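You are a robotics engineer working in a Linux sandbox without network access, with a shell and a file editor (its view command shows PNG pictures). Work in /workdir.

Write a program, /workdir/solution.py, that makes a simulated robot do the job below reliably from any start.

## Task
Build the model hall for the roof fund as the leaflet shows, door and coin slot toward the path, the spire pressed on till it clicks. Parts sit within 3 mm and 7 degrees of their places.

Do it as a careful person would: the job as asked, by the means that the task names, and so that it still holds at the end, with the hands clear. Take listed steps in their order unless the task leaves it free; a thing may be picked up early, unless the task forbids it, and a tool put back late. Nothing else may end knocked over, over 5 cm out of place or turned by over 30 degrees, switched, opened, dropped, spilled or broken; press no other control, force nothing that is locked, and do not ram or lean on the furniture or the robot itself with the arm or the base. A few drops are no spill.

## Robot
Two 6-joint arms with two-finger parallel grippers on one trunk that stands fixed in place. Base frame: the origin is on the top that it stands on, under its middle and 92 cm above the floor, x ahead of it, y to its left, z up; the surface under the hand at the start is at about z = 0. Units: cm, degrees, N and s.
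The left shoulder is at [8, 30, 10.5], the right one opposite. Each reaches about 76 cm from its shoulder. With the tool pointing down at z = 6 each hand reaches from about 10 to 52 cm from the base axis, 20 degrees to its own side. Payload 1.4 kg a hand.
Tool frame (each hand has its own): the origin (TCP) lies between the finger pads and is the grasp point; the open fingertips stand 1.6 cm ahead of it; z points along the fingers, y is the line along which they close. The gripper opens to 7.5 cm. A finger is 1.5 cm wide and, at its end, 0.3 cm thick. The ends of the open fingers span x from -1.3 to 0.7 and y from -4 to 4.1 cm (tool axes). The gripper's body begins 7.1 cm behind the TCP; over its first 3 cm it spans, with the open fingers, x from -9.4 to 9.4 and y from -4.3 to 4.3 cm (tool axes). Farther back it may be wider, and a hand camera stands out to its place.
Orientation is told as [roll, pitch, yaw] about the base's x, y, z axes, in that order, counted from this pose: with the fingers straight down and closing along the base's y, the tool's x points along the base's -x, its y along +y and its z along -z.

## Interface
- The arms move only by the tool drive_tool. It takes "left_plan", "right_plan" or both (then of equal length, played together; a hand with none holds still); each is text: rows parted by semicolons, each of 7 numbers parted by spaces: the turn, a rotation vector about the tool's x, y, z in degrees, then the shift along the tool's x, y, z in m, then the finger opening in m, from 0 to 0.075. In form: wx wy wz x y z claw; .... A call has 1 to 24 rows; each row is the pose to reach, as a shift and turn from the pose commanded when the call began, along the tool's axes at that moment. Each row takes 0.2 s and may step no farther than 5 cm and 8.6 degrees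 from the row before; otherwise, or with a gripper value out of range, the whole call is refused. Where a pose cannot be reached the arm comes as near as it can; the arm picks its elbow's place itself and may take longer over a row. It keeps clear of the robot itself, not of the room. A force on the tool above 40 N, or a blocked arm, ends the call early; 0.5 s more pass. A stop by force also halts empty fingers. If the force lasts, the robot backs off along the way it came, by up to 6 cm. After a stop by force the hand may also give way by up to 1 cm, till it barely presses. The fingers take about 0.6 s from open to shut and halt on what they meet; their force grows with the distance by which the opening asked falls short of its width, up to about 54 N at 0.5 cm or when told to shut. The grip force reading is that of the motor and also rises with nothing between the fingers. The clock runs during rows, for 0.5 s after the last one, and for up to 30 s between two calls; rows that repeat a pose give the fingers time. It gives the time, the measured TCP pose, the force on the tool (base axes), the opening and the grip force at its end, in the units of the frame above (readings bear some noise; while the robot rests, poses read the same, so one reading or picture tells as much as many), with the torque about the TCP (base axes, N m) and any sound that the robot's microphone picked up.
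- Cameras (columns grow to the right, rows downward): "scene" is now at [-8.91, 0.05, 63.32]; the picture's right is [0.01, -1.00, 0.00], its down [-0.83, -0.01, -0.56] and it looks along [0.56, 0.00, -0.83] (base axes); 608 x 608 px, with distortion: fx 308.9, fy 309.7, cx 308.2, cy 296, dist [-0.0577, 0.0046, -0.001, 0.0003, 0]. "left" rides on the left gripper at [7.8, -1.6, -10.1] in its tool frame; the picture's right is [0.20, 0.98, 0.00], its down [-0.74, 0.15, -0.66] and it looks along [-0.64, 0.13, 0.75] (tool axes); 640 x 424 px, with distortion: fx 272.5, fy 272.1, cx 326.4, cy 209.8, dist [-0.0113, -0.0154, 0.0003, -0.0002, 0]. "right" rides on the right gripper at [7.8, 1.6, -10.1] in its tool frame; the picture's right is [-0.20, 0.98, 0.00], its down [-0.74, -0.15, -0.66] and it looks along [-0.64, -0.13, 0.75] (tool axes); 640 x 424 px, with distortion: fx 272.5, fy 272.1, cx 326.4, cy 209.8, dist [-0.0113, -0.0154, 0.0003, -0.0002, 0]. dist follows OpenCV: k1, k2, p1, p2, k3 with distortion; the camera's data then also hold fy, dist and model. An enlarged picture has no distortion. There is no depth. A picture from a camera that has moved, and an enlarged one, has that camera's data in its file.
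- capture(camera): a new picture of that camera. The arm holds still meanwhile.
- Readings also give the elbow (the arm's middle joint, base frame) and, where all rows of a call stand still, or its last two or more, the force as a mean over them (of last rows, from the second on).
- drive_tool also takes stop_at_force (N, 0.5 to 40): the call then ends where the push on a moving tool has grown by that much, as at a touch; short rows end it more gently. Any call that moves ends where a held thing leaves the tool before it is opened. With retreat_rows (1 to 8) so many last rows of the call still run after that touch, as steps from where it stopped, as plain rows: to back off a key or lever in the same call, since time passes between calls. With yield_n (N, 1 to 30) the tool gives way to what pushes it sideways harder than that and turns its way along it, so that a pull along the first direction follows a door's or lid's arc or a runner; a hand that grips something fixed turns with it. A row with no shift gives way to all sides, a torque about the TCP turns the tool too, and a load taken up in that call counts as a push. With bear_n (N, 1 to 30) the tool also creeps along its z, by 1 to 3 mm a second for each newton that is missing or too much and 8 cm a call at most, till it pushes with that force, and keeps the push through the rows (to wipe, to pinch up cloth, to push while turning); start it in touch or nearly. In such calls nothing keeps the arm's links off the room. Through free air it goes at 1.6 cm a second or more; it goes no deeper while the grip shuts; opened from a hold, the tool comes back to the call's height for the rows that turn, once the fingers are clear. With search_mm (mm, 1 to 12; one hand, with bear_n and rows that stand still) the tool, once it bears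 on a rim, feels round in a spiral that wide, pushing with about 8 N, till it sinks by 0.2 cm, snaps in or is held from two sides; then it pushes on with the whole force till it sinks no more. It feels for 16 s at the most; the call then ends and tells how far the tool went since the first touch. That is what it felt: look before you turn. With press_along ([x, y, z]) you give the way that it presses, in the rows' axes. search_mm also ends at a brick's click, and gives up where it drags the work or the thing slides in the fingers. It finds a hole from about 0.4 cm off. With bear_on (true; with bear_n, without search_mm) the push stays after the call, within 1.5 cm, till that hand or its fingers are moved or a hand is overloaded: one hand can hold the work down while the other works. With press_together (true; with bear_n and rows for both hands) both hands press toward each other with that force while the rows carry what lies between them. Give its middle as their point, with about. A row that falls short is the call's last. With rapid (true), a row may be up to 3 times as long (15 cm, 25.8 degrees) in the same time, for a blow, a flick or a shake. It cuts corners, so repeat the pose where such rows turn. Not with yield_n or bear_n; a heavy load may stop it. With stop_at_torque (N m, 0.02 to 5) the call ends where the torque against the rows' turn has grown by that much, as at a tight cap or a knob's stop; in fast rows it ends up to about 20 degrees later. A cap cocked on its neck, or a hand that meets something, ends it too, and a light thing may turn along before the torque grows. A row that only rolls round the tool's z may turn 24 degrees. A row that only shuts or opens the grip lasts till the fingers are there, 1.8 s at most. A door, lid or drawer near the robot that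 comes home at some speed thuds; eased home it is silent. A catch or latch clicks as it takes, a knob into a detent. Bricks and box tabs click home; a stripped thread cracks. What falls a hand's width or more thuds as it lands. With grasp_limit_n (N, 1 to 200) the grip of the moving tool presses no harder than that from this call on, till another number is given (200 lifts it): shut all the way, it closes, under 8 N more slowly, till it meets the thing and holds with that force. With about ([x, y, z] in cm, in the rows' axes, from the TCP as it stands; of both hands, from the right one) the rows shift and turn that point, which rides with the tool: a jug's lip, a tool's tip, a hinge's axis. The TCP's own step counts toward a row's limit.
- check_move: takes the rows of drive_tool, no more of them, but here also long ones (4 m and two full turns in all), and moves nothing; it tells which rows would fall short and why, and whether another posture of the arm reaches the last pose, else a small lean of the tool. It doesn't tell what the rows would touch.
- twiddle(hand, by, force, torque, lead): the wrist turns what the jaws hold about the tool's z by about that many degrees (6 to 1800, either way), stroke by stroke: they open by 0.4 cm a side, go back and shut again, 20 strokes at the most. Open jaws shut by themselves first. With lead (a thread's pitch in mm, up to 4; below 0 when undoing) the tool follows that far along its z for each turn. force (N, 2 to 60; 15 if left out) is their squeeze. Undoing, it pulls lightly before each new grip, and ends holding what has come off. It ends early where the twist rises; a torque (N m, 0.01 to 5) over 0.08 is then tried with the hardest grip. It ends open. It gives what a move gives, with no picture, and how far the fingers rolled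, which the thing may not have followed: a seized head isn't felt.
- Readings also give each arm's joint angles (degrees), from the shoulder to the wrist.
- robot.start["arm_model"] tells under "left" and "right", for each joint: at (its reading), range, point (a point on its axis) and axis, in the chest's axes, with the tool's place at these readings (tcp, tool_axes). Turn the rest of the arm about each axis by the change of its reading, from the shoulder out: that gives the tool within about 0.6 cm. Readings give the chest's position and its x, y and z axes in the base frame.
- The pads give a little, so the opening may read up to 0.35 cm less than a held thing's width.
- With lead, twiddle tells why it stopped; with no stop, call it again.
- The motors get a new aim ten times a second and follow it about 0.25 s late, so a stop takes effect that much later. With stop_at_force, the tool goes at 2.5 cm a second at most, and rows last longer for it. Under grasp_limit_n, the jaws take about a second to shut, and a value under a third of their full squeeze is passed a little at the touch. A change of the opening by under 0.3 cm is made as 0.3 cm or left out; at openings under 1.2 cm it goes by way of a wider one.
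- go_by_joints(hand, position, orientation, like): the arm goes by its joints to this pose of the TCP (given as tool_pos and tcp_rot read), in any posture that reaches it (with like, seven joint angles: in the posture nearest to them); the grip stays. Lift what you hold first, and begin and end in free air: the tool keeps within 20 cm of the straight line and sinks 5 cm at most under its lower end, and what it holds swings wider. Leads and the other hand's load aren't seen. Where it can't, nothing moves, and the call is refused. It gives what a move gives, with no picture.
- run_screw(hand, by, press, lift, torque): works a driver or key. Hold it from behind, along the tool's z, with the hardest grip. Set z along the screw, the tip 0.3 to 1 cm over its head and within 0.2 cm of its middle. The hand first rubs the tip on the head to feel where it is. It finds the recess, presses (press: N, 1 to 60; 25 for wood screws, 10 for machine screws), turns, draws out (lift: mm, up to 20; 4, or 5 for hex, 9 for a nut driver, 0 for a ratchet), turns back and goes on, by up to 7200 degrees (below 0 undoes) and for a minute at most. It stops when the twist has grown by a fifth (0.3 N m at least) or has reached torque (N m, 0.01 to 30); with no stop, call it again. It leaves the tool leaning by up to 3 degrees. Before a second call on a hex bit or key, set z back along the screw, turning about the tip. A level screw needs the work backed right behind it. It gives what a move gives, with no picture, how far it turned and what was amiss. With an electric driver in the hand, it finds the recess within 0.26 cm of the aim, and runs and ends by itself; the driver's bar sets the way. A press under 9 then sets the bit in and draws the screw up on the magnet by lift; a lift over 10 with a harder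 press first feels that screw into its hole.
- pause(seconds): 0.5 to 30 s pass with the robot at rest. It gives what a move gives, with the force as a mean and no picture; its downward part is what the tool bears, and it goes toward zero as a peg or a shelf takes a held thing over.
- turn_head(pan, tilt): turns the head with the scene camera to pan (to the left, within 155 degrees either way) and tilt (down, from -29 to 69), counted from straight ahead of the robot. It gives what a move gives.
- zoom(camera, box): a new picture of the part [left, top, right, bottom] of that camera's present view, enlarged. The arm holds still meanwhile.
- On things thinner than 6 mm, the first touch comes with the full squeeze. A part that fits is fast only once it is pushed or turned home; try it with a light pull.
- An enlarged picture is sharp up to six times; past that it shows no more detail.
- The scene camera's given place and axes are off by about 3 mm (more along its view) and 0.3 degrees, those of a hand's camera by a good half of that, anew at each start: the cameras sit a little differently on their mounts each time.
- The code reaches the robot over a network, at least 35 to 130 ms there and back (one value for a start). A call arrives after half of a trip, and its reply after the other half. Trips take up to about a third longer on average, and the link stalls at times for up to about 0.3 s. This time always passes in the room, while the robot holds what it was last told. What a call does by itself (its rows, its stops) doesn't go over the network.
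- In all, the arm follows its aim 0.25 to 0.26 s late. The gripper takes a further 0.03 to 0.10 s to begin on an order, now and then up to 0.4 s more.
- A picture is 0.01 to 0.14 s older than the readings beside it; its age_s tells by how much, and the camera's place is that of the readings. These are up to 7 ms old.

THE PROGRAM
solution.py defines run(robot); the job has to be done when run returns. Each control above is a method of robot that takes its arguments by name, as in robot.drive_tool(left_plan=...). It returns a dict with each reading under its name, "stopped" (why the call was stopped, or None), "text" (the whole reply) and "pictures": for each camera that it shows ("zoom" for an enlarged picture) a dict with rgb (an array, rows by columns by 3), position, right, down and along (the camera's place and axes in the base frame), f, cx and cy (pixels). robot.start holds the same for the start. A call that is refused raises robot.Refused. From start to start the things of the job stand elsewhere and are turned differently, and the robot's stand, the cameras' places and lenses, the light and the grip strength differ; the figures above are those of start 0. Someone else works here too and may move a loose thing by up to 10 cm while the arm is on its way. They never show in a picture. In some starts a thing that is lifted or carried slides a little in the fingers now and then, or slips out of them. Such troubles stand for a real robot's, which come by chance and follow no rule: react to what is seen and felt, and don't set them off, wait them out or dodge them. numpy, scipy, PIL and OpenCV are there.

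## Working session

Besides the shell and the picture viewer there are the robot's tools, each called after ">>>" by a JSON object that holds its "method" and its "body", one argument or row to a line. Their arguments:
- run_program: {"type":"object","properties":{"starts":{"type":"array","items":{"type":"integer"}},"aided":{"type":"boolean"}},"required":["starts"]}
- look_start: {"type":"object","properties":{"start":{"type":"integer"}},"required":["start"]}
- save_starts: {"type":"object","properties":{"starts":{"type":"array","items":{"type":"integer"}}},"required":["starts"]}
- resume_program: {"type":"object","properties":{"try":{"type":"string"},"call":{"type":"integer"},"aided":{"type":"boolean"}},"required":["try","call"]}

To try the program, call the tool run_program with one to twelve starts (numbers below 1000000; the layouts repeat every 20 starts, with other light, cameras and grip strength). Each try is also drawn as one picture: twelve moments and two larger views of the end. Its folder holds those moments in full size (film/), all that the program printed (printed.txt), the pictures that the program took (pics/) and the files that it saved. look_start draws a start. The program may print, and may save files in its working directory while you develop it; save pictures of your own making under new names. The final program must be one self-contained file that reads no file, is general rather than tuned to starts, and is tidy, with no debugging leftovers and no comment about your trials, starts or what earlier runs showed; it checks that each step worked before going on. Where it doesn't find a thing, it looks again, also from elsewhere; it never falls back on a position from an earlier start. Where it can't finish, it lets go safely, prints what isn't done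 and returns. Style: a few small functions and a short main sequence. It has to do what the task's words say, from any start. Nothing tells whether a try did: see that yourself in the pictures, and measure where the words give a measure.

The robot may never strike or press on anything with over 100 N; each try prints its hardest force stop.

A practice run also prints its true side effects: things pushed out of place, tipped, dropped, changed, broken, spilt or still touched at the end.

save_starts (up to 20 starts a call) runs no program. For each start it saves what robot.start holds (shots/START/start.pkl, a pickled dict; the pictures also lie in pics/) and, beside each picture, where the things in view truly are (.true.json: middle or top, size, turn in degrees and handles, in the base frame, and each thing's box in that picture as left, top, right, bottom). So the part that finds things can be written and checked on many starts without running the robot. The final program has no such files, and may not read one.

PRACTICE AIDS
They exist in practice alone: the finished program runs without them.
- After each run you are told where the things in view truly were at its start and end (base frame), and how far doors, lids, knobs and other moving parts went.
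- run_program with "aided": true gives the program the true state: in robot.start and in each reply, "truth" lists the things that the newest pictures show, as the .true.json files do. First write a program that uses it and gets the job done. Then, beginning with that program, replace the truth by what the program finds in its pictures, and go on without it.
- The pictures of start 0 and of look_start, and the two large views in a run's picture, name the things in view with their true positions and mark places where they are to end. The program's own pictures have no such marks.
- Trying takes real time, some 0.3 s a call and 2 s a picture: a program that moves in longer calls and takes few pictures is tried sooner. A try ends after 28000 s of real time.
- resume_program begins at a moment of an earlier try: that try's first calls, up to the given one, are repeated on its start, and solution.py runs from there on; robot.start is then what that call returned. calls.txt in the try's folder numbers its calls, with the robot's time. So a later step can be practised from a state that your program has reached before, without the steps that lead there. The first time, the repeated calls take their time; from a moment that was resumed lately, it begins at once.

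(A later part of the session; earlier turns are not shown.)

```bash
cd /workdir && cat src/a_base.py src/b_shape.py src/c_parts.py
```

```text
"""Builds the model hall: finds each part, aligns it by the hand camera, and sets it in."""
import contextlib
import itertools
import re

import cv2
import numpy as np
from scipy.spatial import ConvexHull, cKDTree
from scipy.spatial.transform import Rotation

DEG = np.pi / 180
inv = np.linalg.inv
norm = np.linalg.norm


class Trouble(Exception):
    """A step that did not work."""


# ---------------------------------------------------------------- poses (4 x 4, cm)

def frame(place=(0, 0, 0), turn=np.eye(3)):
    pose = np.eye(4)
    pose[:3, :3], pose[:3, 3] = turn, place
    return pose


def rot(vector):
    return cv2.Rodrigues(np.array(vector, float))[0]


def upright(x, y, z, yaw=0.0):
    return frame((x, y, z), rot((0, 0, yaw * DEG)))


def raised(pose, height):
    return frame((0, 0, height)) @ pose


def apply(pose, points):
    return np.asarray(points, float) @ pose[:3, :3].T + pose[:3, 3]


def twist(step, centre):
    """The motion that turns by step[3:] about centre and shifts by step[:3]."""
    turn = rot(step[3:])
    return frame(centre - turn @ centre + step[:3], turn)


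def offset(pose, goal):
    """Shift and rotation vector, in base axes, that lead from pose to goal."""
    turn = Rotation.from_matrix(goal[:3, :3] @ pose[:3, :3].T).as_rotvec()
    return np.concatenate([goal[:3, 3] - pose[:3, 3], turn])


def unit(vectors):
    return vectors / np.maximum(norm(vectors, axis=-1, keepdims=True), 1e-9)


# ---------------------------------------------------------------- shapes

def rect(x, y, along_x, along_y):
    return [(x + i * along_x / 2, y + j * along_y / 2) for i, j in ((-1, -1), (1, -1), (1, 1), (-1, 1))]


def circle(x, y, radius, sides=20):
    return [(x + radius * np.cos(a), y + radius * np.sin(a)) for a in np.arange(sides) * 2 * np.pi / sides]


def level(outline, z):
    return [(x, y, z) for x, y in outline]


class Shape:
    """Edges to look for in pictures, and convex solids that hide things and stand in the way."""

    def __init__(self, sunk=0.0):
        self.edges, self.solids, self.cones, self.corners = [], [], [], []
        self.sunk = sunk

    @property
    def outline(self):
        return np.vstack(self.corners)

    def loop(self, points):
        self.edges += list(zip(points, points[1:] + points[:1]))
        return self

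    def solid(self, points):
        self.solids.append(np.unique(ConvexHull(points).equations.round(5), axis=0))
        self.corners.append(np.array(points, float))
        return self

    def cage(self, one, other):
        self.edges += list(zip(one, other))
        return self.loop(one).loop(other)

    def block(self, one, other):
        return self.cage(one, other).solid(one + other)

    def box(self, outline, low, high):
        return self.block(level(outline, low), level(outline, high))

    def peg(self, along_x, along_y, height, chamfer=0.1):
        """A box on the foot, with its lower edges cut."""
        tip, full = level(rect(0, 0, along_x - 2 * chamfer, along_y - 2 * chamfer), 0), rect(0, 0, along_x, along_y)
        return self.loop(tip).cage(level(full, chamfer), level(full, height)).solid(tip + level(full, chamfer) + level(full, height))

    def lathe(self, profile):
        """A round body from (radius, height) pairs."""
        for radius, z in profile:
            self.loop(level(circle(0, 0, radius * 1.004, 28), z))
        for (r0, z0), (r1, z1) in zip(profile, profile[1:]):
            self.cones.append((r0, z0, r1, z1))
            self.solid(level(circle(0, 0, r0, 14), z0) + level(circle(0, 0, r1, 14), z1))
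        return self

    def lines(self, eye):
        """The edges, with the outlines that round bodies have when seen from eye."""
        lines = list(self.edges)
        for r0, z0, r1, z1 in self.cones:
            reach = (r0 + (r1 - r0) * (eye[2] - z0) / (z1 - z0)) / norm(eye[:2])
            for side in (-1, 1):
                a = np.arctan2(eye[1], eye[0]) + side * np.arccos(np.clip(reach, -1, 1))
                tall = abs(reach) < 1
                lines.append([(r * np.cos(a), r * np.sin(a), z) for r, z in ((r0, z0), (r1, z1) if tall else (r0, z0))])
        return np.array(lines, float).reshape(-1, 2, 3)


class Thing:
    def __init__(self, kind, shape, pose):
        self.kind, self.shape, self.pose = kind, shape, pose
        self.held, self.strayed = False, False

    @property
    def outline(self):
        return apply(self.pose, self.shape.outline)


def hidden(points, eye, things):
    """Which points the things hide from the eye."""
    covered = np.zeros(len(points), bool)
    for thing in things:
        back = inv(thing.pose)
        start, end = apply(back, points), apply(back, eye)
        for planes in thing.shape.solids:
            here = start @ planes[:, :3].T + planes[:, 3] + 0.012
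            there = planes[:, :3] @ end + planes[:, 3] + 0.012
            near = np.flatnonzero(~((here > 0) & (there > 0)).any(1))
            here = here[near]
            cross = here / np.where(here == there, 1e-9, here - there)
            enter = np.where(here > 0, cross, 0).max(1)
            leave = np.where(there > 0, cross, 1).min(1)
            covered[near[leave > enter]] = True
    return covered


# ---------------------------------------------------------------- the kit (cm; z up from each part's foot)

HOUSE_X, POST_X, POST_Y = 2.5, 3.6, 5.5


def plate_shape():
    shape = Shape(sunk=0.8).box(rect(0, 0, 15.6, 18.4), 0, 2)
    holes = [rect(x, y, 1.15, 1.15) for x, y in rect(HOUSE_X, 0, 2 * POST_X, 2 * POST_Y)]
    recess, path = rect(-3.05, 0, 2.45, 4.56), rect(-6.005, 0, 3.45, 3.22)
    for outline in holes + [recess, path, rect(-5.6, -6.6, 0.873, 0.873), circle(-5.6, 6.6, 0.44)]:
        shape.loop(level(outline, 2))
    return shape


def post_shape():
    side, groove, floor, foot, top = 0.893, 0.307, 0.396, 1.4, 8.0
    outline = [(-side, -side), (-groove, -side), (-groove, -floor), (groove, -floor), (groove, -side), (side, -side),
               (side, -groove), (floor, -groove), (floor, groove), (side, groove), (side, side), (-side, side)]
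    shape = Shape(sunk=foot + 0.1).cage(level(outline, foot), level(outline, top)).peg(1.08, 1.08, foot, 0.12)
    for xs, ys in (((-side, -groove), (-side, side)), ((-side, side), (groove, side)),
                   ((-side, floor), (-floor, side)), ((groove, side), (-side, -groove))):
        shape.solid(list(itertools.product(xs, ys, (foot, top))))
    return shape


def wall_shape(length, windows):
    shape = Shape(sunk=1.0).peg(0.49, length, 6.49, 0.1)
    for x, middle in itertools.product((-0.28, 0.28), windows):
        shape.loop([(x, y, z) for y, z in rect(middle, 3.78, 1.81, 2.79)])
    return shape


def roof_shape():
    half, ridge, eave = 5.6, 4.8, 1.2
    gable = [(-half, 0.82), (half, 0.82), (half, eave), (0, ridge), (-half, eave)]

    def on_slope(outline):
        return [(x, y, ridge - abs(x) * (ridge - eave) / half + 0.02) for x, y in outline]

    shape = Shape(sunk=0.5).block(*([(x, y, z) for x, z in gable] for y in (-7.49, 7.49))).peg(6.52, 9.0, 0.82, 0.2)
    for x, y, outer, inner, top in ((0, 0, 3.4, 1.67, 6.4), (2.6, -5.2, 1.98, 1.07, 5.2)):
        foot = rect(x, y, outer, outer)
        shape.box(foot, 2, top).loop(level(rect(x, y, inner, inner), top))
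        shape.loop(on_slope([foot[0], (x, foot[0][1]), foot[1], foot[2], (x, foot[2][1]), foot[3]]))
    return shape.loop(on_slope(rect(-3.71, 0, 1.38, 4.42)))


def tower_shape():
    shape = Shape(sunk=1.1).peg(1.59, 1.59, 1.03, 0.13).box(rect(0, 0, 2.58, 2.58), 1.03, 3.8)
    for yaw, louvre in itertools.product((0, 90, 180, 270), (1.8, 2.2, 2.6, 3.0)):
        shape.loop(apply(upright(0, 0, 0, yaw), [(1.31, y, z) for y, z in rect(0, louvre, 1.41, 0.22)]).tolist())
    return shape.lathe([(0.4, 3.8), (0.4, 4.61), (0.28, 4.73)])


def tree_shape():
    shape = Shape(sunk=1.6).lathe([(0.385, 0), (0.385, 3.09)]).lathe([(1.28, 3.09), (1.465, 3.24), (1.5, 5.08), (0.3, 7.1)])
    shape.edges = [edge for edge in shape.edges if edge[0][2] != 5.08]  # the crown's shoulder is smooth
    return shape


SHAPES = {
    "plate": plate_shape(), "post": post_shape(), "roof": roof_shape(), "tower": tower_shape(), "tree": tree_shape(),
    "short wall": wall_shape(6.3, [0]), "long wall": wall_shape(10.1, [-2.85, 0, 2.85]),
    "door wall": wall_shape(10.1, [-3, 3]).box(rect(-0.39, 0, 0.29, 2.8), 1.03, 5.07),
    "step": Shape().peg(2.21, 4.39, 1.01, 0.13).box(rect(0.53, 0, 1.15, 4.39), 1.01, 1.54),
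    "chimney": Shape(sunk=1.1).peg(1, 1, 1.03, 0.12).box(rect(0, 0, 1.59, 1.59), 1.03, 3.6).loop(level(rect(0, 0, 0.93, 0.93), 3.6)),
    "spire": Shape().lathe([(1.6, 0), (1.6, 1)]).lathe([(1.48, 1), (0.18, 4)]),
    "sign": Shape(sunk=1.6).peg(0.8, 0.8, 3.12, 0.1).box(rect(0, 0, 0.8, 3.99), 3.12, 5.28)}

# a finger's sections: the place along the tool's z, its ends in x, and its thickness
FINGER = np.array([(-6.8, -9.3, 1.0, 2.4), (-4.6, -6.3, 0.8, 2.25), (-1.1, -3.1, 0.7, 0.8), (1.7, -0.6, 0.62, 0.28)])
# a finger's outline before the hand camera, with y counted from its pad
FINGER_OUTLINE = [(0.63, 2.205, -4.6), (0.62, 0.76, -1.1), (0.615, 0.275, 1.57), (0.57, 0, 1.7), (-0.62, -0.035, 1.53), (-4.59, 0.175, -3)]


def finger_shape(width, grow=0.0):
    shape = Shape()
    for side, k in itertools.product((-1, 1), range(len(FINGER) - 1)):
        shape.solid([(x, side * (width / 2 + y), z + grow) for z, far, near, thick in FINGER[k:k + 2]
                     for x in (far - grow, near + grow) for y in (-grow, thick + grow)])
    return shape.solid(list(itertools.product((-9.3, 1.8), (-5.5, 5.5), (-10, -6.8))))


class Kind:
    """period: the turn after which the part looks the same; grips: (the fingers' closing directions as
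    turns from the part's y, the width there, the middle of the pads); lean: how far it may lean as it stands;
    contrast: how clearly its edges show against the lawn."""

    def __init__(self, colour, period, grips, lean=0.3, contrast=1.0):
        self.colour, self.period, self.contrast = colour, period, contrast
        self.grips = [(turn + half, width, np.array(pad)) for turns, width, pad in grips for turn in turns for half in (0, 180)]
        self.standing = np.array([0.5, 0.5, 0.02, 0.3 * DEG, lean * DEG, 10 * DEG])


ROUND = range(0, 180, 30)
KINDS = {
    "plate": Kind("lawn", 360, []),
    "roof": Kind("slate", 360, [([90], 3.4, (0, 0, 5.3)), ([0], 3.4, (0, 0, 6.1))]),
    "long wall": Kind("red", 180, [([90], 0.5, (0, 0, 5.4))], lean=2),
    "door wall": Kind("red blue", 360, [([90], 0.8, (-0.14, 0, 5.0))], lean=3),
    "short wall": Kind("red", 180, [([90], 0.5, (0, 0, 5.4))], lean=2),
    "post": Kind("white", 360, [([0, 90], 1.8, (0, 0, 5.6))]),
    "tower": Kind("white", 90, [([0, 90], 2.6, (0, 0, 2.8))]),
    "step": Kind("grey", 360, [([0], 4.4, (-0.15, 0, 1.85)), ([90], 2.2, (0, 0, 1.45))]),
    "chimney": Kind("orange", 90, [([0, 90], 1.6, (0, 0, 2.8))]),
    "spire": Kind("teal", 1, [(ROUND, 3.2, (0, 0, 1.3))]),
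    "tree": Kind("leaf", 1, [(ROUND, 3.0, (0, 0, 4.5))], contrast=0.55),
    "sign": Kind("yellow", 360, [([0], 4.0, (0, 0, 4.5)), ([90], 0.8, (0, 0, 4.5))])}
```

```bash
cd /workdir && cat src/d_vision.py src/e_arm.py
```

```text
# ---------------------------------------------------------------- fitting shapes to pictures

class View:
    """A picture without distortion, and the pose of its camera."""

    def __init__(self, picture):
        self.f, self.centre = picture["f"], np.array([picture["cx"], picture["cy"]]) - 0.5
        self.rgb = np.ascontiguousarray(picture["rgb"], np.uint8)
        self.size = np.array(self.rgb.shape[1::-1])
        if picture.get("dist") is not None:
            matrix = lambda fy: np.array([[self.f, 0, self.centre[0]], [0, fy, self.centre[1]], [0, 0, 1]])
            maps = cv2.initUndistortRectifyMap(matrix(picture["fy"]), np.array(picture["dist"], float), None,
                                               matrix(self.f), tuple(map(int, self.size)), cv2.CV_32FC1)
            self.rgb = cv2.remap(self.rgb, *maps, cv2.INTER_CUBIC, borderMode=cv2.BORDER_REPLICATE)
        self.image = cv2.GaussianBlur(self.rgb.astype(np.float32), (0, 0), 0.8)
        self.image *= 130 / self.image.mean()
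        axes = np.array([picture["right"], picture["down"], picture["along"]]).T
        self.pose = frame(picture["position"], Rotation.from_matrix(axes).as_matrix())

    def project(self, points):
        local = apply(inv(self.pose), points)
        return self.centre + self.f * local[..., :2] / np.maximum(local[..., 2:], 0.5)

    def shows(self, pixels, margin=3):
        return ((pixels >= margin) & (pixels <= self.size - 1 - margin)).all(-1)

    def ray(self, pixel):
        return self.pose[:3, :3] @ np.r_[(np.asarray(pixel) - self.centre) / self.f, 1]


def read_pixels(image, pixels):
    flat = pixels.reshape(len(pixels), -1, 2).astype(np.float32)
    values = cv2.remap(image, flat[..., 0], flat[..., 1], cv2.INTER_LINEAR, borderMode=cv2.BORDER_REPLICATE)
    return values.reshape(pixels.shape[:-1] + image.shape[2:])


def edge_points(view, things, others, spacing=6):
    """Points on the edges of the things that the view should show, and the edges' directions."""
    eye, points, directions = view.pose[:3, 3], [], []
    for thing in things:
        lines = thing.shape.lines(apply(inv(thing.pose), eye))
        ends = view.project(apply(thing.pose, lines))
        share = np.minimum(norm(ends[:, 1] - ends[:, 0], axis=1), 900) / spacing
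        counts = np.floor(share + np.arange(len(share)) * 0.618 % 1).astype(int)
        line = np.repeat(np.arange(len(lines)), counts)
        part = (np.arange(len(line)) - np.repeat(np.cumsum(counts) - counts, counts) + 0.5) / counts[line]
        run = lines[line, 1] - lines[line, 0]
        local = lines[line, 0] + run * part[:, None]
        placed = apply(thing.pose, local)
        keep = view.shows(view.project(placed)) & ((placed - eye) @ view.pose[:3, 2] > 1.5)
        keep &= thing.held | (local[:, 2] >= thing.shape.sunk)
        points.append(placed[keep])
        directions.append(unit(run[keep]) @ thing.pose[:3, :3].T)
    points, directions = np.vstack(points), np.vstack(directions)
    seen = ~hidden(points, eye, set(things) | set(others))
    return points[seen], directions[seen]


def image_normals(view, points, directions):
    pixels = view.project(points)
    tangents = unit(view.project(points + 0.02 * directions) - pixels)
    return pixels, tangents[:, ::-1] * (1, -1)


class Edges:
    """For each edge point, the colour steps that the picture has across it."""

    def __init__(self, view, things, others, reach):
        self.view = view
        self.points, directions = edge_points(view, things, others)
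        self.pixels, self.normals = image_normals(view, self.points, directions)
        self.steps = self.strength = np.zeros((0, 2 * reach + 1))
        self.trust = np.ones(len(self.points))
        if not len(self.points):
            return
        across, along = np.arange(-reach - 2, reach + 3), np.array([-2.0, -1, 0, 1, 2])
        grid = (self.pixels[:, None, None] + across[:, None, None] * self.normals[:, None, None]
                + along[:, None] * (self.normals[:, ::-1] * (1, -1))[:, None, None])
        profile = read_pixels(view.image, grid).mean(2)
        slope = norm(profile[:, 2:] - profile[:, :-2], axis=2) / 2
        before, peak, after = slope[:, :-2], slope[:, 1:-1], slope[:, 2:]
        self.steps = across[2:-2] + (after - before) / np.maximum(2 * (2 * peak - before - after), 1e-6)
        nearby = cv2.dilate(peak, np.ones((1, 9), np.uint8))
        is_step = (peak > before) & (peak >= after) & (peak > 0.35 * nearby)
        self.strength = is_step * np.clip((peak - 2) / 10, 0, 1)
        if reach <= 5:
            self.share_out()

    def share_out(self):
        """Leaves each step to the nearest of the edges that run side by side, and drops those that blur into one."""
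        one, other = cKDTree(self.pixels).query_pairs(11, output_type="ndarray").T
        one, other = np.r_[one, other], np.r_[other, one]
        apart = self.pixels[other] - self.pixels[one]
        across = (apart * self.normals[one]).sum(1)
        beside = ((np.abs((self.normals[one] * self.normals[other]).sum(1)) > 0.95) & (np.abs(across) > 0.6)
                  & ((apart ** 2).sum(1) - across ** 2 < 16))
        for side in (-1, 1):
            room, rivals = np.full(len(self.pixels), 99.0), beside & (across * side > 0)
            np.minimum.at(room, one[rivals], np.abs(across[rivals]))
            self.strength *= self.steps * side < room[:, None] / 2
            self.trust = self.trust * np.clip((room - 2) / 2, 0.05, 1)

    def errors(self, move, scale):
        """Each point's distance from its likeliest step after the move, and how much that counts."""
        moved = ((self.view.project(apply(move, self.points)) - self.pixels) * self.normals).sum(1)
        gaps = np.where(self.strength > 0, self.steps - moved[:, None], 0)
        weights = self.strength / (1 + (gaps / scale) ** 2) ** 2
        rows, best = np.arange(len(gaps)), weights.argmax(1)
        return gaps[rows, best], weights[rows, best]

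    def jacobian(self, move, centre):
        points = apply(move, self.points)
        local = apply(inv(self.view.pose), points)
        slant = -(self.normals * local[:, :2]).sum(1) / local[:, 2]
        shift = self.view.f / local[:, 2:] * np.c_[self.normals, slant] @ self.view.pose[:3, :3].T
        return np.c_[shift, np.cross(points - centre, shift)]


def fit(views, things, others, about, spread, reaches=(8, 4, 2), moved=np.eye(4), expected=np.eye(4)):
    """The rigid motion of the things that lays their edges on those of the pictures.

    spread is the doubt (cm, radians) about the expected motion, along the axes of the pose about or as a
    covariance; moved is a first guess. Returns the motion and the share of the edge points that were found."""
    axes = np.kron(np.eye(2), about[:3, :3])
    stiffness = axes @ inv(spread if np.ndim(spread) == 2 else np.diag(np.square(spread))) @ axes.T
    rest = [other for other in others if other not in things]
    found = 0.0
    for reach in reaches:
        copies = [copy_of(thing, moved @ thing.pose) for thing in things]
        edges, move = [Edges(view, copies, rest, reach + 1) for view in views], np.eye(4)
        for scale in np.geomspace(reach, max(reach / 3, 0.9), 5):
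            pose = move @ moved @ about
            matrix, pull = stiffness.copy(), stiffness @ offset(pose, expected @ about)
            for one in edges:
                gaps, weights = one.errors(move, scale)
                rows = one.jacobian(move, pose[:3, 3])
                weighted = rows.T * weights * one.trust / (1.5 * scale) ** 2
                matrix += weighted @ rows
                pull += weighted @ gaps
            move = twist(np.linalg.solve(matrix, pull), pose[:3, 3]) @ move
        moved = move @ moved
        found = (sum(one.trust[one.errors(move, 2.0)[1] > 0.25].sum() for one in edges)
                 / (sum(one.trust.sum() for one in edges) + 5))
    return moved, found


def certainty(view, things, others, centre):
    """How sharply the things' edges tell the camera's pose, as the inverse of a covariance."""
    edges = Edges(view, things, others, 3)
    rows = edges.jacobian(np.eye(4), centre)
    return rows.T * edges.errors(np.eye(4), 2.0)[1] * edges.trust @ rows / 12


def copy_of(thing, pose):
    copy = Thing(thing.kind, thing.shape, pose)
    copy.held = thing.held
    return copy


def edge_maps(view, blur):
    """For eight directions, how much the picture has an edge with that normal near each pixel."""
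    dx, dy = (cv2.Sobel(view.image, cv2.CV_32F, *order, scale=1 / 8) for order in ((1, 0), (0, 1)))
    xx, yy, xy = (dx * dx).sum(2), (dy * dy).sum(2), (dx * dy).sum(2)
    strength = np.clip((np.sqrt(xx + yy) - 2.5) / 10, 0, 1) / (xx + yy + 1e-3)
    maps = [strength * ((xx - yy) * np.cos(a) + 2 * xy * np.sin(a)) for a in np.arange(8) * np.pi / 4]
    return np.array([cv2.GaussianBlur(np.maximum(m, -0.2).astype(np.float32), (0, 0), blur) for m in maps])


def direction_bins(normals):
    return np.round(np.arctan2(normals[:, 1], normals[:, 0]) * 8 / np.pi).astype(int) % 8


def best_shift(view, maps, points, directions, reach, stride=2):
    """The shift in pixels that lays the edge points best on the edge maps, and its score."""
    pixels, normals = image_normals(view, points, directions)
    shifts = np.arange(-reach, reach + 1, stride)
    columns, rows = (np.clip(np.round(pixels[:, k, None]).astype(int) + shifts, 0, view.size[k] - 1) for k in (0, 1))
    score = maps[direction_bins(normals)[:, None, None], rows[:, :, None], columns[:, None, :]].mean(0)
    row, column = np.unravel_index(score.argmax(), score.shape)
    return np.array([shifts[column], shifts[row]]), score[row, column]


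def camera_guesses(view, things, others, centre, doubt):
    """The likeliest motions of the things before the camera: the best of many random ones, bettered in ever smaller steps."""
    edges, random = Edges(view, things, others, 0), np.random.default_rng(0)
    chosen = random.permutation(len(edges.points))[:200]
    points, bins, rows = edges.points[chosen], direction_bins(edges.normals[chosen]), edges.jacobian(np.eye(4), centre)[chosen]
    steps, wander = np.zeros((1, 6)), np.trace(rows @ doubt @ rows.T) / len(rows)

    def score(maps, trials):
        pixels = view.project(points + trials[:, None, :3] + np.cross(trials[:, None, 3:], points - centre))
        pixels = np.clip(np.round(pixels).astype(int), 0, view.size - 1)
        return maps[bins, pixels[..., 1], pixels[..., 0]].mean(1)

    many = int(np.clip(60 * wander, 1000, 40000))
    for blur, stray, count, keep in ((5, 999, many, many // 200 + 20), (4, 5, 50, 30), (2.5, 3, 60, 20), (2, 2, 100, 10), (1.5, 1, 100, 3)):
        scatter, maps = inv(inv(doubt) + rows.T @ rows / len(rows) / (stray / 2) ** 2), edge_maps(view, blur)
        trials = steps[:, None] + random.multivariate_normal(np.zeros(6), scatter, (len(steps), count))
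        scores = np.concatenate([score(maps, some) for some in np.array_split(trials.reshape(-1, 6), count * len(steps) // 500)])
        if len(steps) > 1:
            scores = scores.reshape(-1, count)
            trials, scores = trials[np.arange(len(steps)), scores.argmax(1)], scores.max(1)
        steps = trials.reshape(-1, 6)[np.argsort(-scores)[:keep]]
    return [twist(step, centre) for step in steps]


def register(view, things, others, centre, doubt, guess=np.eye(4)):
    """The motion of known things that shows how the camera is off, and the share of their edges that were found.

    doubt is the covariance of the camera's pose about centre."""
    def refine(start, reaches):
        riders = [copy_of(o, o.pose if o.held else start @ o.pose) for o in others if o not in things]
        motion, found = fit([view], things, riders, frame(centre), doubt, reaches, start)
        step = offset(frame(centre), motion @ frame(centre))
        return found - 0.003 * step @ inv(doubt) @ step, motion, found

    results = [refine(guess, (6, 4, 2))]
    if results[0][0] < 0.8 and len(edge_points(view, things, others)[0]) >= 25:
        results += [refine(start, (4, 3, 2)) for start in camera_guesses(view, things, others, centre, 2 * doubt)]
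    return max(results, key=lambda result: result[0])[1:]


def slide_guesses(view, part, others, tool):
    """The likeliest ways in which a part may have slid and turned between the fingers, as motions."""
    points, directions = edge_points(view, [part], others, spacing=4)
    maps, guesses = edge_maps(view, 1.2), []
    shifts = np.array(list(itertools.product(np.arange(-1.5, 1.6, 0.12), [0], np.arange(-0.8, 2.5, 0.12)))) @ tool[:3, :3].T
    for angle in np.arange(-30, 31, 2.5) * DEG if len(points) else []:
        turn = twist(np.r_[0, 0, 0, tool[:3, 1] * angle], apply(tool, (0, 0, 1)))
        normals = image_normals(view, apply(turn, points), directions @ turn[:3, :3].T)[1]
        pixels = np.clip(np.round(view.project(apply(turn, points) + shifts[:, None])).astype(int), 0, view.size - 1)
        scores = maps[direction_bins(normals), pixels[..., 1], pixels[..., 0]].mean(1)
        guesses.append((scores.max(), frame(shifts[scores.argmax()]) @ turn))
    return [motion for _, motion in sorted(guesses, key=lambda guess: -guess[0])[:4]]


def agreement(views, things, others):
    """How well the pictures show the things' edges where they should be, from 0 to 1."""
    edges = [Edges(view, things, others, 3) for view in views]
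    return sum(one.errors(np.eye(4), 2.0)[1] @ one.trust for one in edges) / (sum(one.trust.sum() for one in edges) + 5)


# ---------------------------------------------------------------- the arms

DOWN = np.diag([-1.0, 1.0, -1.0])
JOINTS = [0, 1, 3, 4, 5, 6]
PLAY = np.array([0.5, 1.3, 1.1, 1.1, 0.7, 0.7]) * DEG  # how far friction lets each joint trail its command
SAG = np.array([0, 0.15, 0.2, 0, 0, 0]) * DEG
SHOULDER = np.eye(6)[1]  # the joint that alone lowers the hand almost straight down
WRIST = np.array([0, 0, 0, 1, 1, 1.0])
STIFFNESS = np.array([120, 120, 120, 40, 40, 40.0])  # N m a radian, at the most
PARKED = np.radians([-25, -17, 105, 38, 90, 0])
# how far the joints' readings, the hand camera's mount and the head camera's idea of the room may be off
FAULTS = np.r_[np.array([1.5, 1.5, 1.5, 2.5, 2.5, 4]) * DEG, np.repeat([0.25, 0.6 * DEG, 0.5, 0.3 * DEG], 3)]
SLACK = np.diag(np.repeat([0.11, 0.35 * DEG], 3) ** 2)  # the part of the tool's pose that no calibration tells


def tool_turn(yaw, lean):
    """The tool's axes, turned by yaw and with the fingers leaning away from the camera."""
    return rot((0, 0, yaw * DEG)) @ rot((0, -lean * DEG, 0)) @ DOWN


def camera_mount(view, tool, width):
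    """The hand camera's pose on the tool, bettered by how the fingers show in its picture."""
    view.pose, fingers = inv(tool) @ view.pose, Thing("fingers", Shape(sunk=-99), np.eye(4))
    for side in (-1, 1):
        outline = [(x, side * (width / 2 + y), z) for x, y, z in FINGER_OUTLINE]
        fingers.shape.edges += list(zip(outline, outline[1:]))
    motion, found = register(view, [fingers], [], view.pose[:3, 3], np.diag(np.repeat([0.2, 0.17 * DEG], 3) ** 2))
    LOG.append(("mount", found, offset(view.pose, inv(motion) @ view.pose))) #dev
    return inv(motion) @ view.pose if found > 0.6 else view.pose


class Arm:
    """One arm: its joints as commanded and as read, its calibration, and the error that the last look showed beyond that."""

    def __init__(self, robot, side):
        self.robot, self.side = robot, side
        model, chest = robot.start["arm_model"][side], np.array(robot.start["chest position"])
        self.home, self.limits = np.radians(model["at"])[JOINTS], np.radians(model["range"])[JOINTS]
        self.pivots, self.axes = np.array(model["point"])[JOINTS] + chest, unit(np.array(model["axis"])[JOINTS])
        self.home_pose = frame(model["tcp"] + chest, Rotation.from_matrix(np.transpose(model["tool_axes"])).as_matrix())
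        self.fault, self.covariance, self.sightings = np.zeros(18), np.diag(FAULTS ** 2), []
        self.tool_fault, self.room_fault = np.eye(4), np.eye(4)
        self.error, self.opening = np.zeros(6), 7.5
        self.part, self.hold, self.first_hold, self.other = None, None, None, None
        self.sag, self.clicked = SAG.copy(), False
        self.note(robot.start)
        self.command = self.joints.copy()
        self.mount = camera_mount(View(robot.start["pictures"][side]), self.reckon(self.joints)[0], self.width)

    def reckon(self, joints):
        """The tool's pose as the robot reckons it, and its Jacobian."""
        turn, shift, axes, pivots = np.eye(3), np.zeros(3), np.zeros((6, 3)), np.zeros((6, 3))
        for k, vector in enumerate(self.axes * (joints - self.home)[:, None]):
            axes[k], pivots[k] = turn @ self.axes[k], turn @ self.pivots[k] + shift
            turn = turn @ rot(vector)
            shift = pivots[k] - turn @ self.pivots[k]
        pose = frame(shift, turn) @ self.home_pose
        return pose, np.hstack([np.cross(axes, pose[:3, 3] - pivots), axes]).T

    def forward(self, joints):
        """The tool's pose by the calibration, and its Jacobian."""
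        pose, jacobian = self.reckon(joints + self.fault[:6])
        return self.room_fault @ pose @ self.tool_fault, jacobian

    def solve(self, goal, joints):
        """The joint angles for a tool pose, or None."""
        for _ in range(16):
            pose, jacobian = self.forward(joints)
            miss = offset(pose, goal)
            if np.abs(miss).max() < 1e-4:
                return joints
            step = np.linalg.lstsq(jacobian, miss, rcond=1e-6)[0]
            joints = joints + step * min(1, 0.5 / np.abs(step).max())
        return None

    def note(self, reply):
        """Takes in the readings; the finer pose reading sharpens those of the joints."""
        value = lambda name: reply[f"{self.side}_{name}"]
        joints = np.radians(value("joint angles"))[JOINTS]
        read = frame(value("tool_pos"), Rotation.from_euler("xyz", value("tcp_rot"), degrees=True).as_matrix() @ DOWN)
        pose, jacobian = self.reckon(joints)
        weights = np.repeat([1 / 0.008, 1 / (0.04 * DEG), 1 / (0.04 * DEG)], [3, 3, 6])
        rows, miss = np.r_[jacobian, np.eye(6)], np.r_[offset(pose, read), np.zeros(6)]
        self.joints = joints + np.linalg.lstsq(rows * weights[:, None], miss * weights, rcond=None)[0]
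        self.width, self.force, self.reply = value("width"), np.array(value("contact_force")), reply
        self.clicked |= bool(re.search(r"heard:.*(snap|click)", reply["text"]))

    @property
    def pose(self):
        return self.forward(self.joints + self.error)[0]

    @property
    def load(self):
        """The pose of the held part."""
        return self.pose @ self.hold

    def sensitivity(self, joints):
        """The tool's pose, and how it changes with each number of the calibration."""
        pose, jacobian = self.forward(joints)
        room = np.eye(6)
        room[:3, 3:] = np.cross(np.eye(3), pose[:3, 3]).T
        return pose, np.hstack([jacobian, np.kron(np.eye(2), pose[:3, :3]), room])

    def doubt(self):
        """The covariance of the tool's pose before a look."""
        rows = self.sensitivity(self.joints)[1]
        return rows @ self.covariance @ rows.T + SLACK

    def learn(self, pose, sharpness):
        """Calibrates the arm anew with one more sighting of the tool's true pose."""
        self.sightings = [one for one in self.sightings if norm(one[0] - self.joints) > 0.2]
        self.sightings.append((self.joints, pose, sharpness @ inv(np.eye(6) + SLACK @ sharpness)))
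        for _ in range(4):
            matrix, pull = np.diag(FAULTS ** -2), -self.fault / FAULTS ** 2
            for joints, seen, weight in self.sightings:
                expected, rows = self.sensitivity(joints)
                miss = offset(expected, seen)
                weighted = rows.T @ weight / (1 + (len(self.sightings) > 5) * miss @ weight @ miss / 40)
                matrix, pull = matrix + weighted @ rows, pull + weighted @ miss
            self.covariance = inv(matrix)
            self.fault = self.fault + self.covariance @ pull
            self.tool_fault, self.room_fault = (twist(step, np.zeros(3)) for step in self.fault[6:].reshape(2, 6))
            if np.abs(self.covariance @ pull / FAULTS).max() < 0.3:
                break
        self.believe(pose)

    def believe(self, pose):
        joints = self.solve(pose, self.joints)
        self.error = np.zeros(6) if joints is None else joints - self.joints

    def margin(self, joints):
        return min((joints - self.limits[:, 0]).min(), (self.limits[:, 1] - joints).min()) / DEG

    def posture(self, goal):
        """The joint angles, elbow up, that bring the tool to the goal, or None."""
        x, y, _ = goal[:3, 3] - self.pivots[0]
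        seed = np.radians([0, 20, 70, 60, 90, 0])
        seed[0] = np.arctan2(y, x) * self.axes[0, 2]
        pose, jacobian = self.reckon(seed)
        turn = Rotation.from_matrix(goal[:3, :3] @ pose[:3, :3].T).as_rotvec()
        seed[5] = turn @ jacobian[3:, 5]
        joints = self.solve(goal, seed)
        return None if joints is None else (joints + np.pi) % (2 * np.pi) - np.pi

    def reach(self, goal):
        """The readings at which the tool truly is at the goal, near its present pose."""
        joints = self.solve(goal, self.joints + self.error)
        if joints is None or self.margin(joints - self.error) < -1:
            raise Trouble("a pose is out of reach")
        return joints - self.error

    def over(self, goal, height):
        """The pose from which the shoulder alone lowers the hand by that height to the goal."""
        joints = self.reach(goal) + self.error
        return self.forward(joints + SHOULDER * height / self.forward(joints)[1][2, 1])[0]

    def trim(self, goal):
        """The readings that bring the held part nearest to the goal by the shoulder and the wrist alone."""
        joints, free = self.joints.copy(), np.flatnonzero(SHOULDER + WRIST)
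        weights = 1 / np.array([0.01, 0.01, 0.01, DEG, DEG, 0.2 * DEG])
        for _ in range(3):
            pose, rows = self.forward(joints + self.error)
            held = pose @ self.hold
            rows[:3] += np.cross(rows[3:].T, held[:3, 3] - pose[:3, 3]).T
            joints[free] += np.linalg.lstsq(rows[:, free] * weights[:, None], offset(held, goal) * weights, rcond=None)[0]
        return joints

    def drive(self, path, opening=None):
        """Commands a list of joint angles, with rows put in where a step is long."""
        self.opening = self.opening if opening is None else opening
        rows, last = [], self.command
        for joints in np.clip(path, self.limits[:, 0], self.limits[:, 1]):
            steps = np.array([self.reckon(one)[1] @ (joints - last) for one in np.linspace(last, joints, 5)])
            count = int(max(norm(steps[:, :3], axis=1).max() / 3.6, norm(steps[:, 3:], axis=1).max() / (7.6 * DEG),
                            np.abs(joints - last).max() / (7 * DEG))) + 1
            rows += list(np.linspace(last, joints, count + 1)[1:])
            last = joints
        for first in range(0, len(rows), 24):
            self.send(rows[first:first + 24])

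    def send(self, rows):
        """Makes one call of the rows, which count from the pose last commanded."""
        back = inv(self.reckon(self.command)[0])
        steps = [offset(np.eye(4), back @ self.reckon(joints)[0]) for joints in rows]
        plan = ";".join(" ".join(f"{v:.6f}" for v in np.r_[step[3:] / DEG, step[:3] / 100, self.opening / 100]) for step in steps)
        try:
            self.note(self.robot.drive_tool(**{f"{self.side}_plan": plan}))
        except self.robot.Refused as refusal:
            raise Trouble(f"a move was refused ({refusal})") from refusal
        LOG.append(("drive", self.side, np.array(rows), self.joints, self.width, self.force, self.reply["stopped"], self.reply["text"])) #dev
        self.command = rows[-1]
        if self.reply["stopped"]:
            self.other.note(self.reply)
            self.command, self.other.command = self.joints.copy(), self.other.joints.copy()
            raise Trouble(self.reply["stopped"])
        if "out of reach" in self.reply["text"]:
            self.command = self.joints - SAG
            self.anchor(self.command)
            raise Trouble("the arm fell short of its way")

    def anchor(self, joints):
        """Commands joint angles outright, so that the commanded pose is known exactly; False if that is refused."""
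        pose = self.reckon(joints)[0]
        angles = Rotation.from_matrix(pose[:3, :3] @ DOWN).as_euler("xyz", degrees=True)
        try:
            self.note(self.robot.go_by_joints(hand=self.side, position=pose[:3, 3].tolist(), orientation=angles.tolist(),
                                              like=np.insert(joints / DEG, 2, 0).tolist()))
        except self.robot.Refused:
            LOG.append(("trouble", "anchor refused")) #dev
            return False
        self.command = joints
        return True

    def glide(self, goal, pace=0.4):
        """Goes straight to a tool pose, pace cm a row, leading each joint by its play."""
        start, step = self.pose, offset(self.pose, goal)
        count = int(max(norm(step[:3]) / pace, norm(step[3:]) / (1.5 * DEG))) + 2
        path = np.array([self.reach(twist(step * share, start[:3, 3]) @ start) for share in np.linspace(0, 1, count)])
        lead = 0.85 * PLAY * np.clip(np.gradient(path, axis=0) * count / (0.15 * DEG), -1, 1)
        self.drive(list(path + lead - SAG) + [path[-1] + lead[-1] - SAG, path[-1] - SAG])

    def settle(self, joints, which=1.0):
        """Brings the chosen joints to these angles by a dying shake that gets them past their friction."""
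        middle = np.where(which, joints - self.sag, self.joints - SAG)
        shake = which * PLAY * (1, 1, -1, 1, 1, 1)
        swings = np.array([1.7, -1.4, 1.25, -1.12, 1.02, -0.93, 0.85, -0.77])
        self.drive([middle - swing * shake for swing in np.repeat(np.r_[swings, 0], 2)])
        self.sag += 0.5 * which * np.clip(self.joints - joints, -0.5 * DEG, 0.5 * DEG)

    def dip(self, drop):
        """Lowers or lifts the hand by the shoulder alone; the other joints stay stuck."""
        start, turn = self.joints[1], -drop / self.forward(self.joints)[1][2, 1]
        rest, way = self.joints - np.where(WRIST, self.sag, SAG), np.sign(turn)
        turns = np.linspace(0, turn, int(abs(turn) / (0.25 * DEG)) + 2) + way * 0.9 * PLAY[1]
        self.drive([rest] + [rest + SHOULDER * one for one in np.r_[turns, turns[-1]]])
        for _ in range(3 * (drop < 0)):
            short = self.joints[1] - start - turn
            if short > 0.3 * DEG:
                self.drive([self.command - SHOULDER * min(short, DEG)] * 2)

    def push(self, force):
        """Presses straight down with about this force, with a tremor that lets the joints give way to a guiding edge."""
        wrench = np.r_[self.force + (0, 0, -force), self.reply[f"{self.side}_torque"]] * (0.01, 0.01, 0.01, 1, 1, 1)
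        aim = self.command + self.reckon(self.joints)[1].T @ wrench / STIFFNESS
        tremor = 0.65 * PLAY * (-1) ** ((np.arange(9)[:, None] + np.arange(6)) // 2)
        self.drive(np.r_[np.linspace(self.command, aim, 4)[1:], aim + tremor, [aim] * 3])

    def relax(self):
        self.drive(np.linspace(self.command, self.joints - self.sag, 4)[1:])

    def grip(self, opening):
        self.drive([self.command] * 4, opening)

    def still_holds(self):
        """Whether the part is yet between the fingers; if not, it is given up."""
        if self.part:
            self.grip(0)
            if self.width < 0.15:
                self.part.held, self.part.strayed, self.part = False, True, None
        return self.part is not None

    def rise(self, height):
        """Goes straight up as far as the arm reaches, and the rest of the way by the shoulder."""
        for share in (1, 0.6, 0.3, 0):
            goal = raised(self.pose, height * share)
            joints = self.solve(goal, self.joints + self.error)
            if joints is not None and self.margin(joints - self.error) > -1:
                self.glide(goal, pace=0.3)
                break
        if share < 1:
            self.dip(-height * (1 - share))
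```

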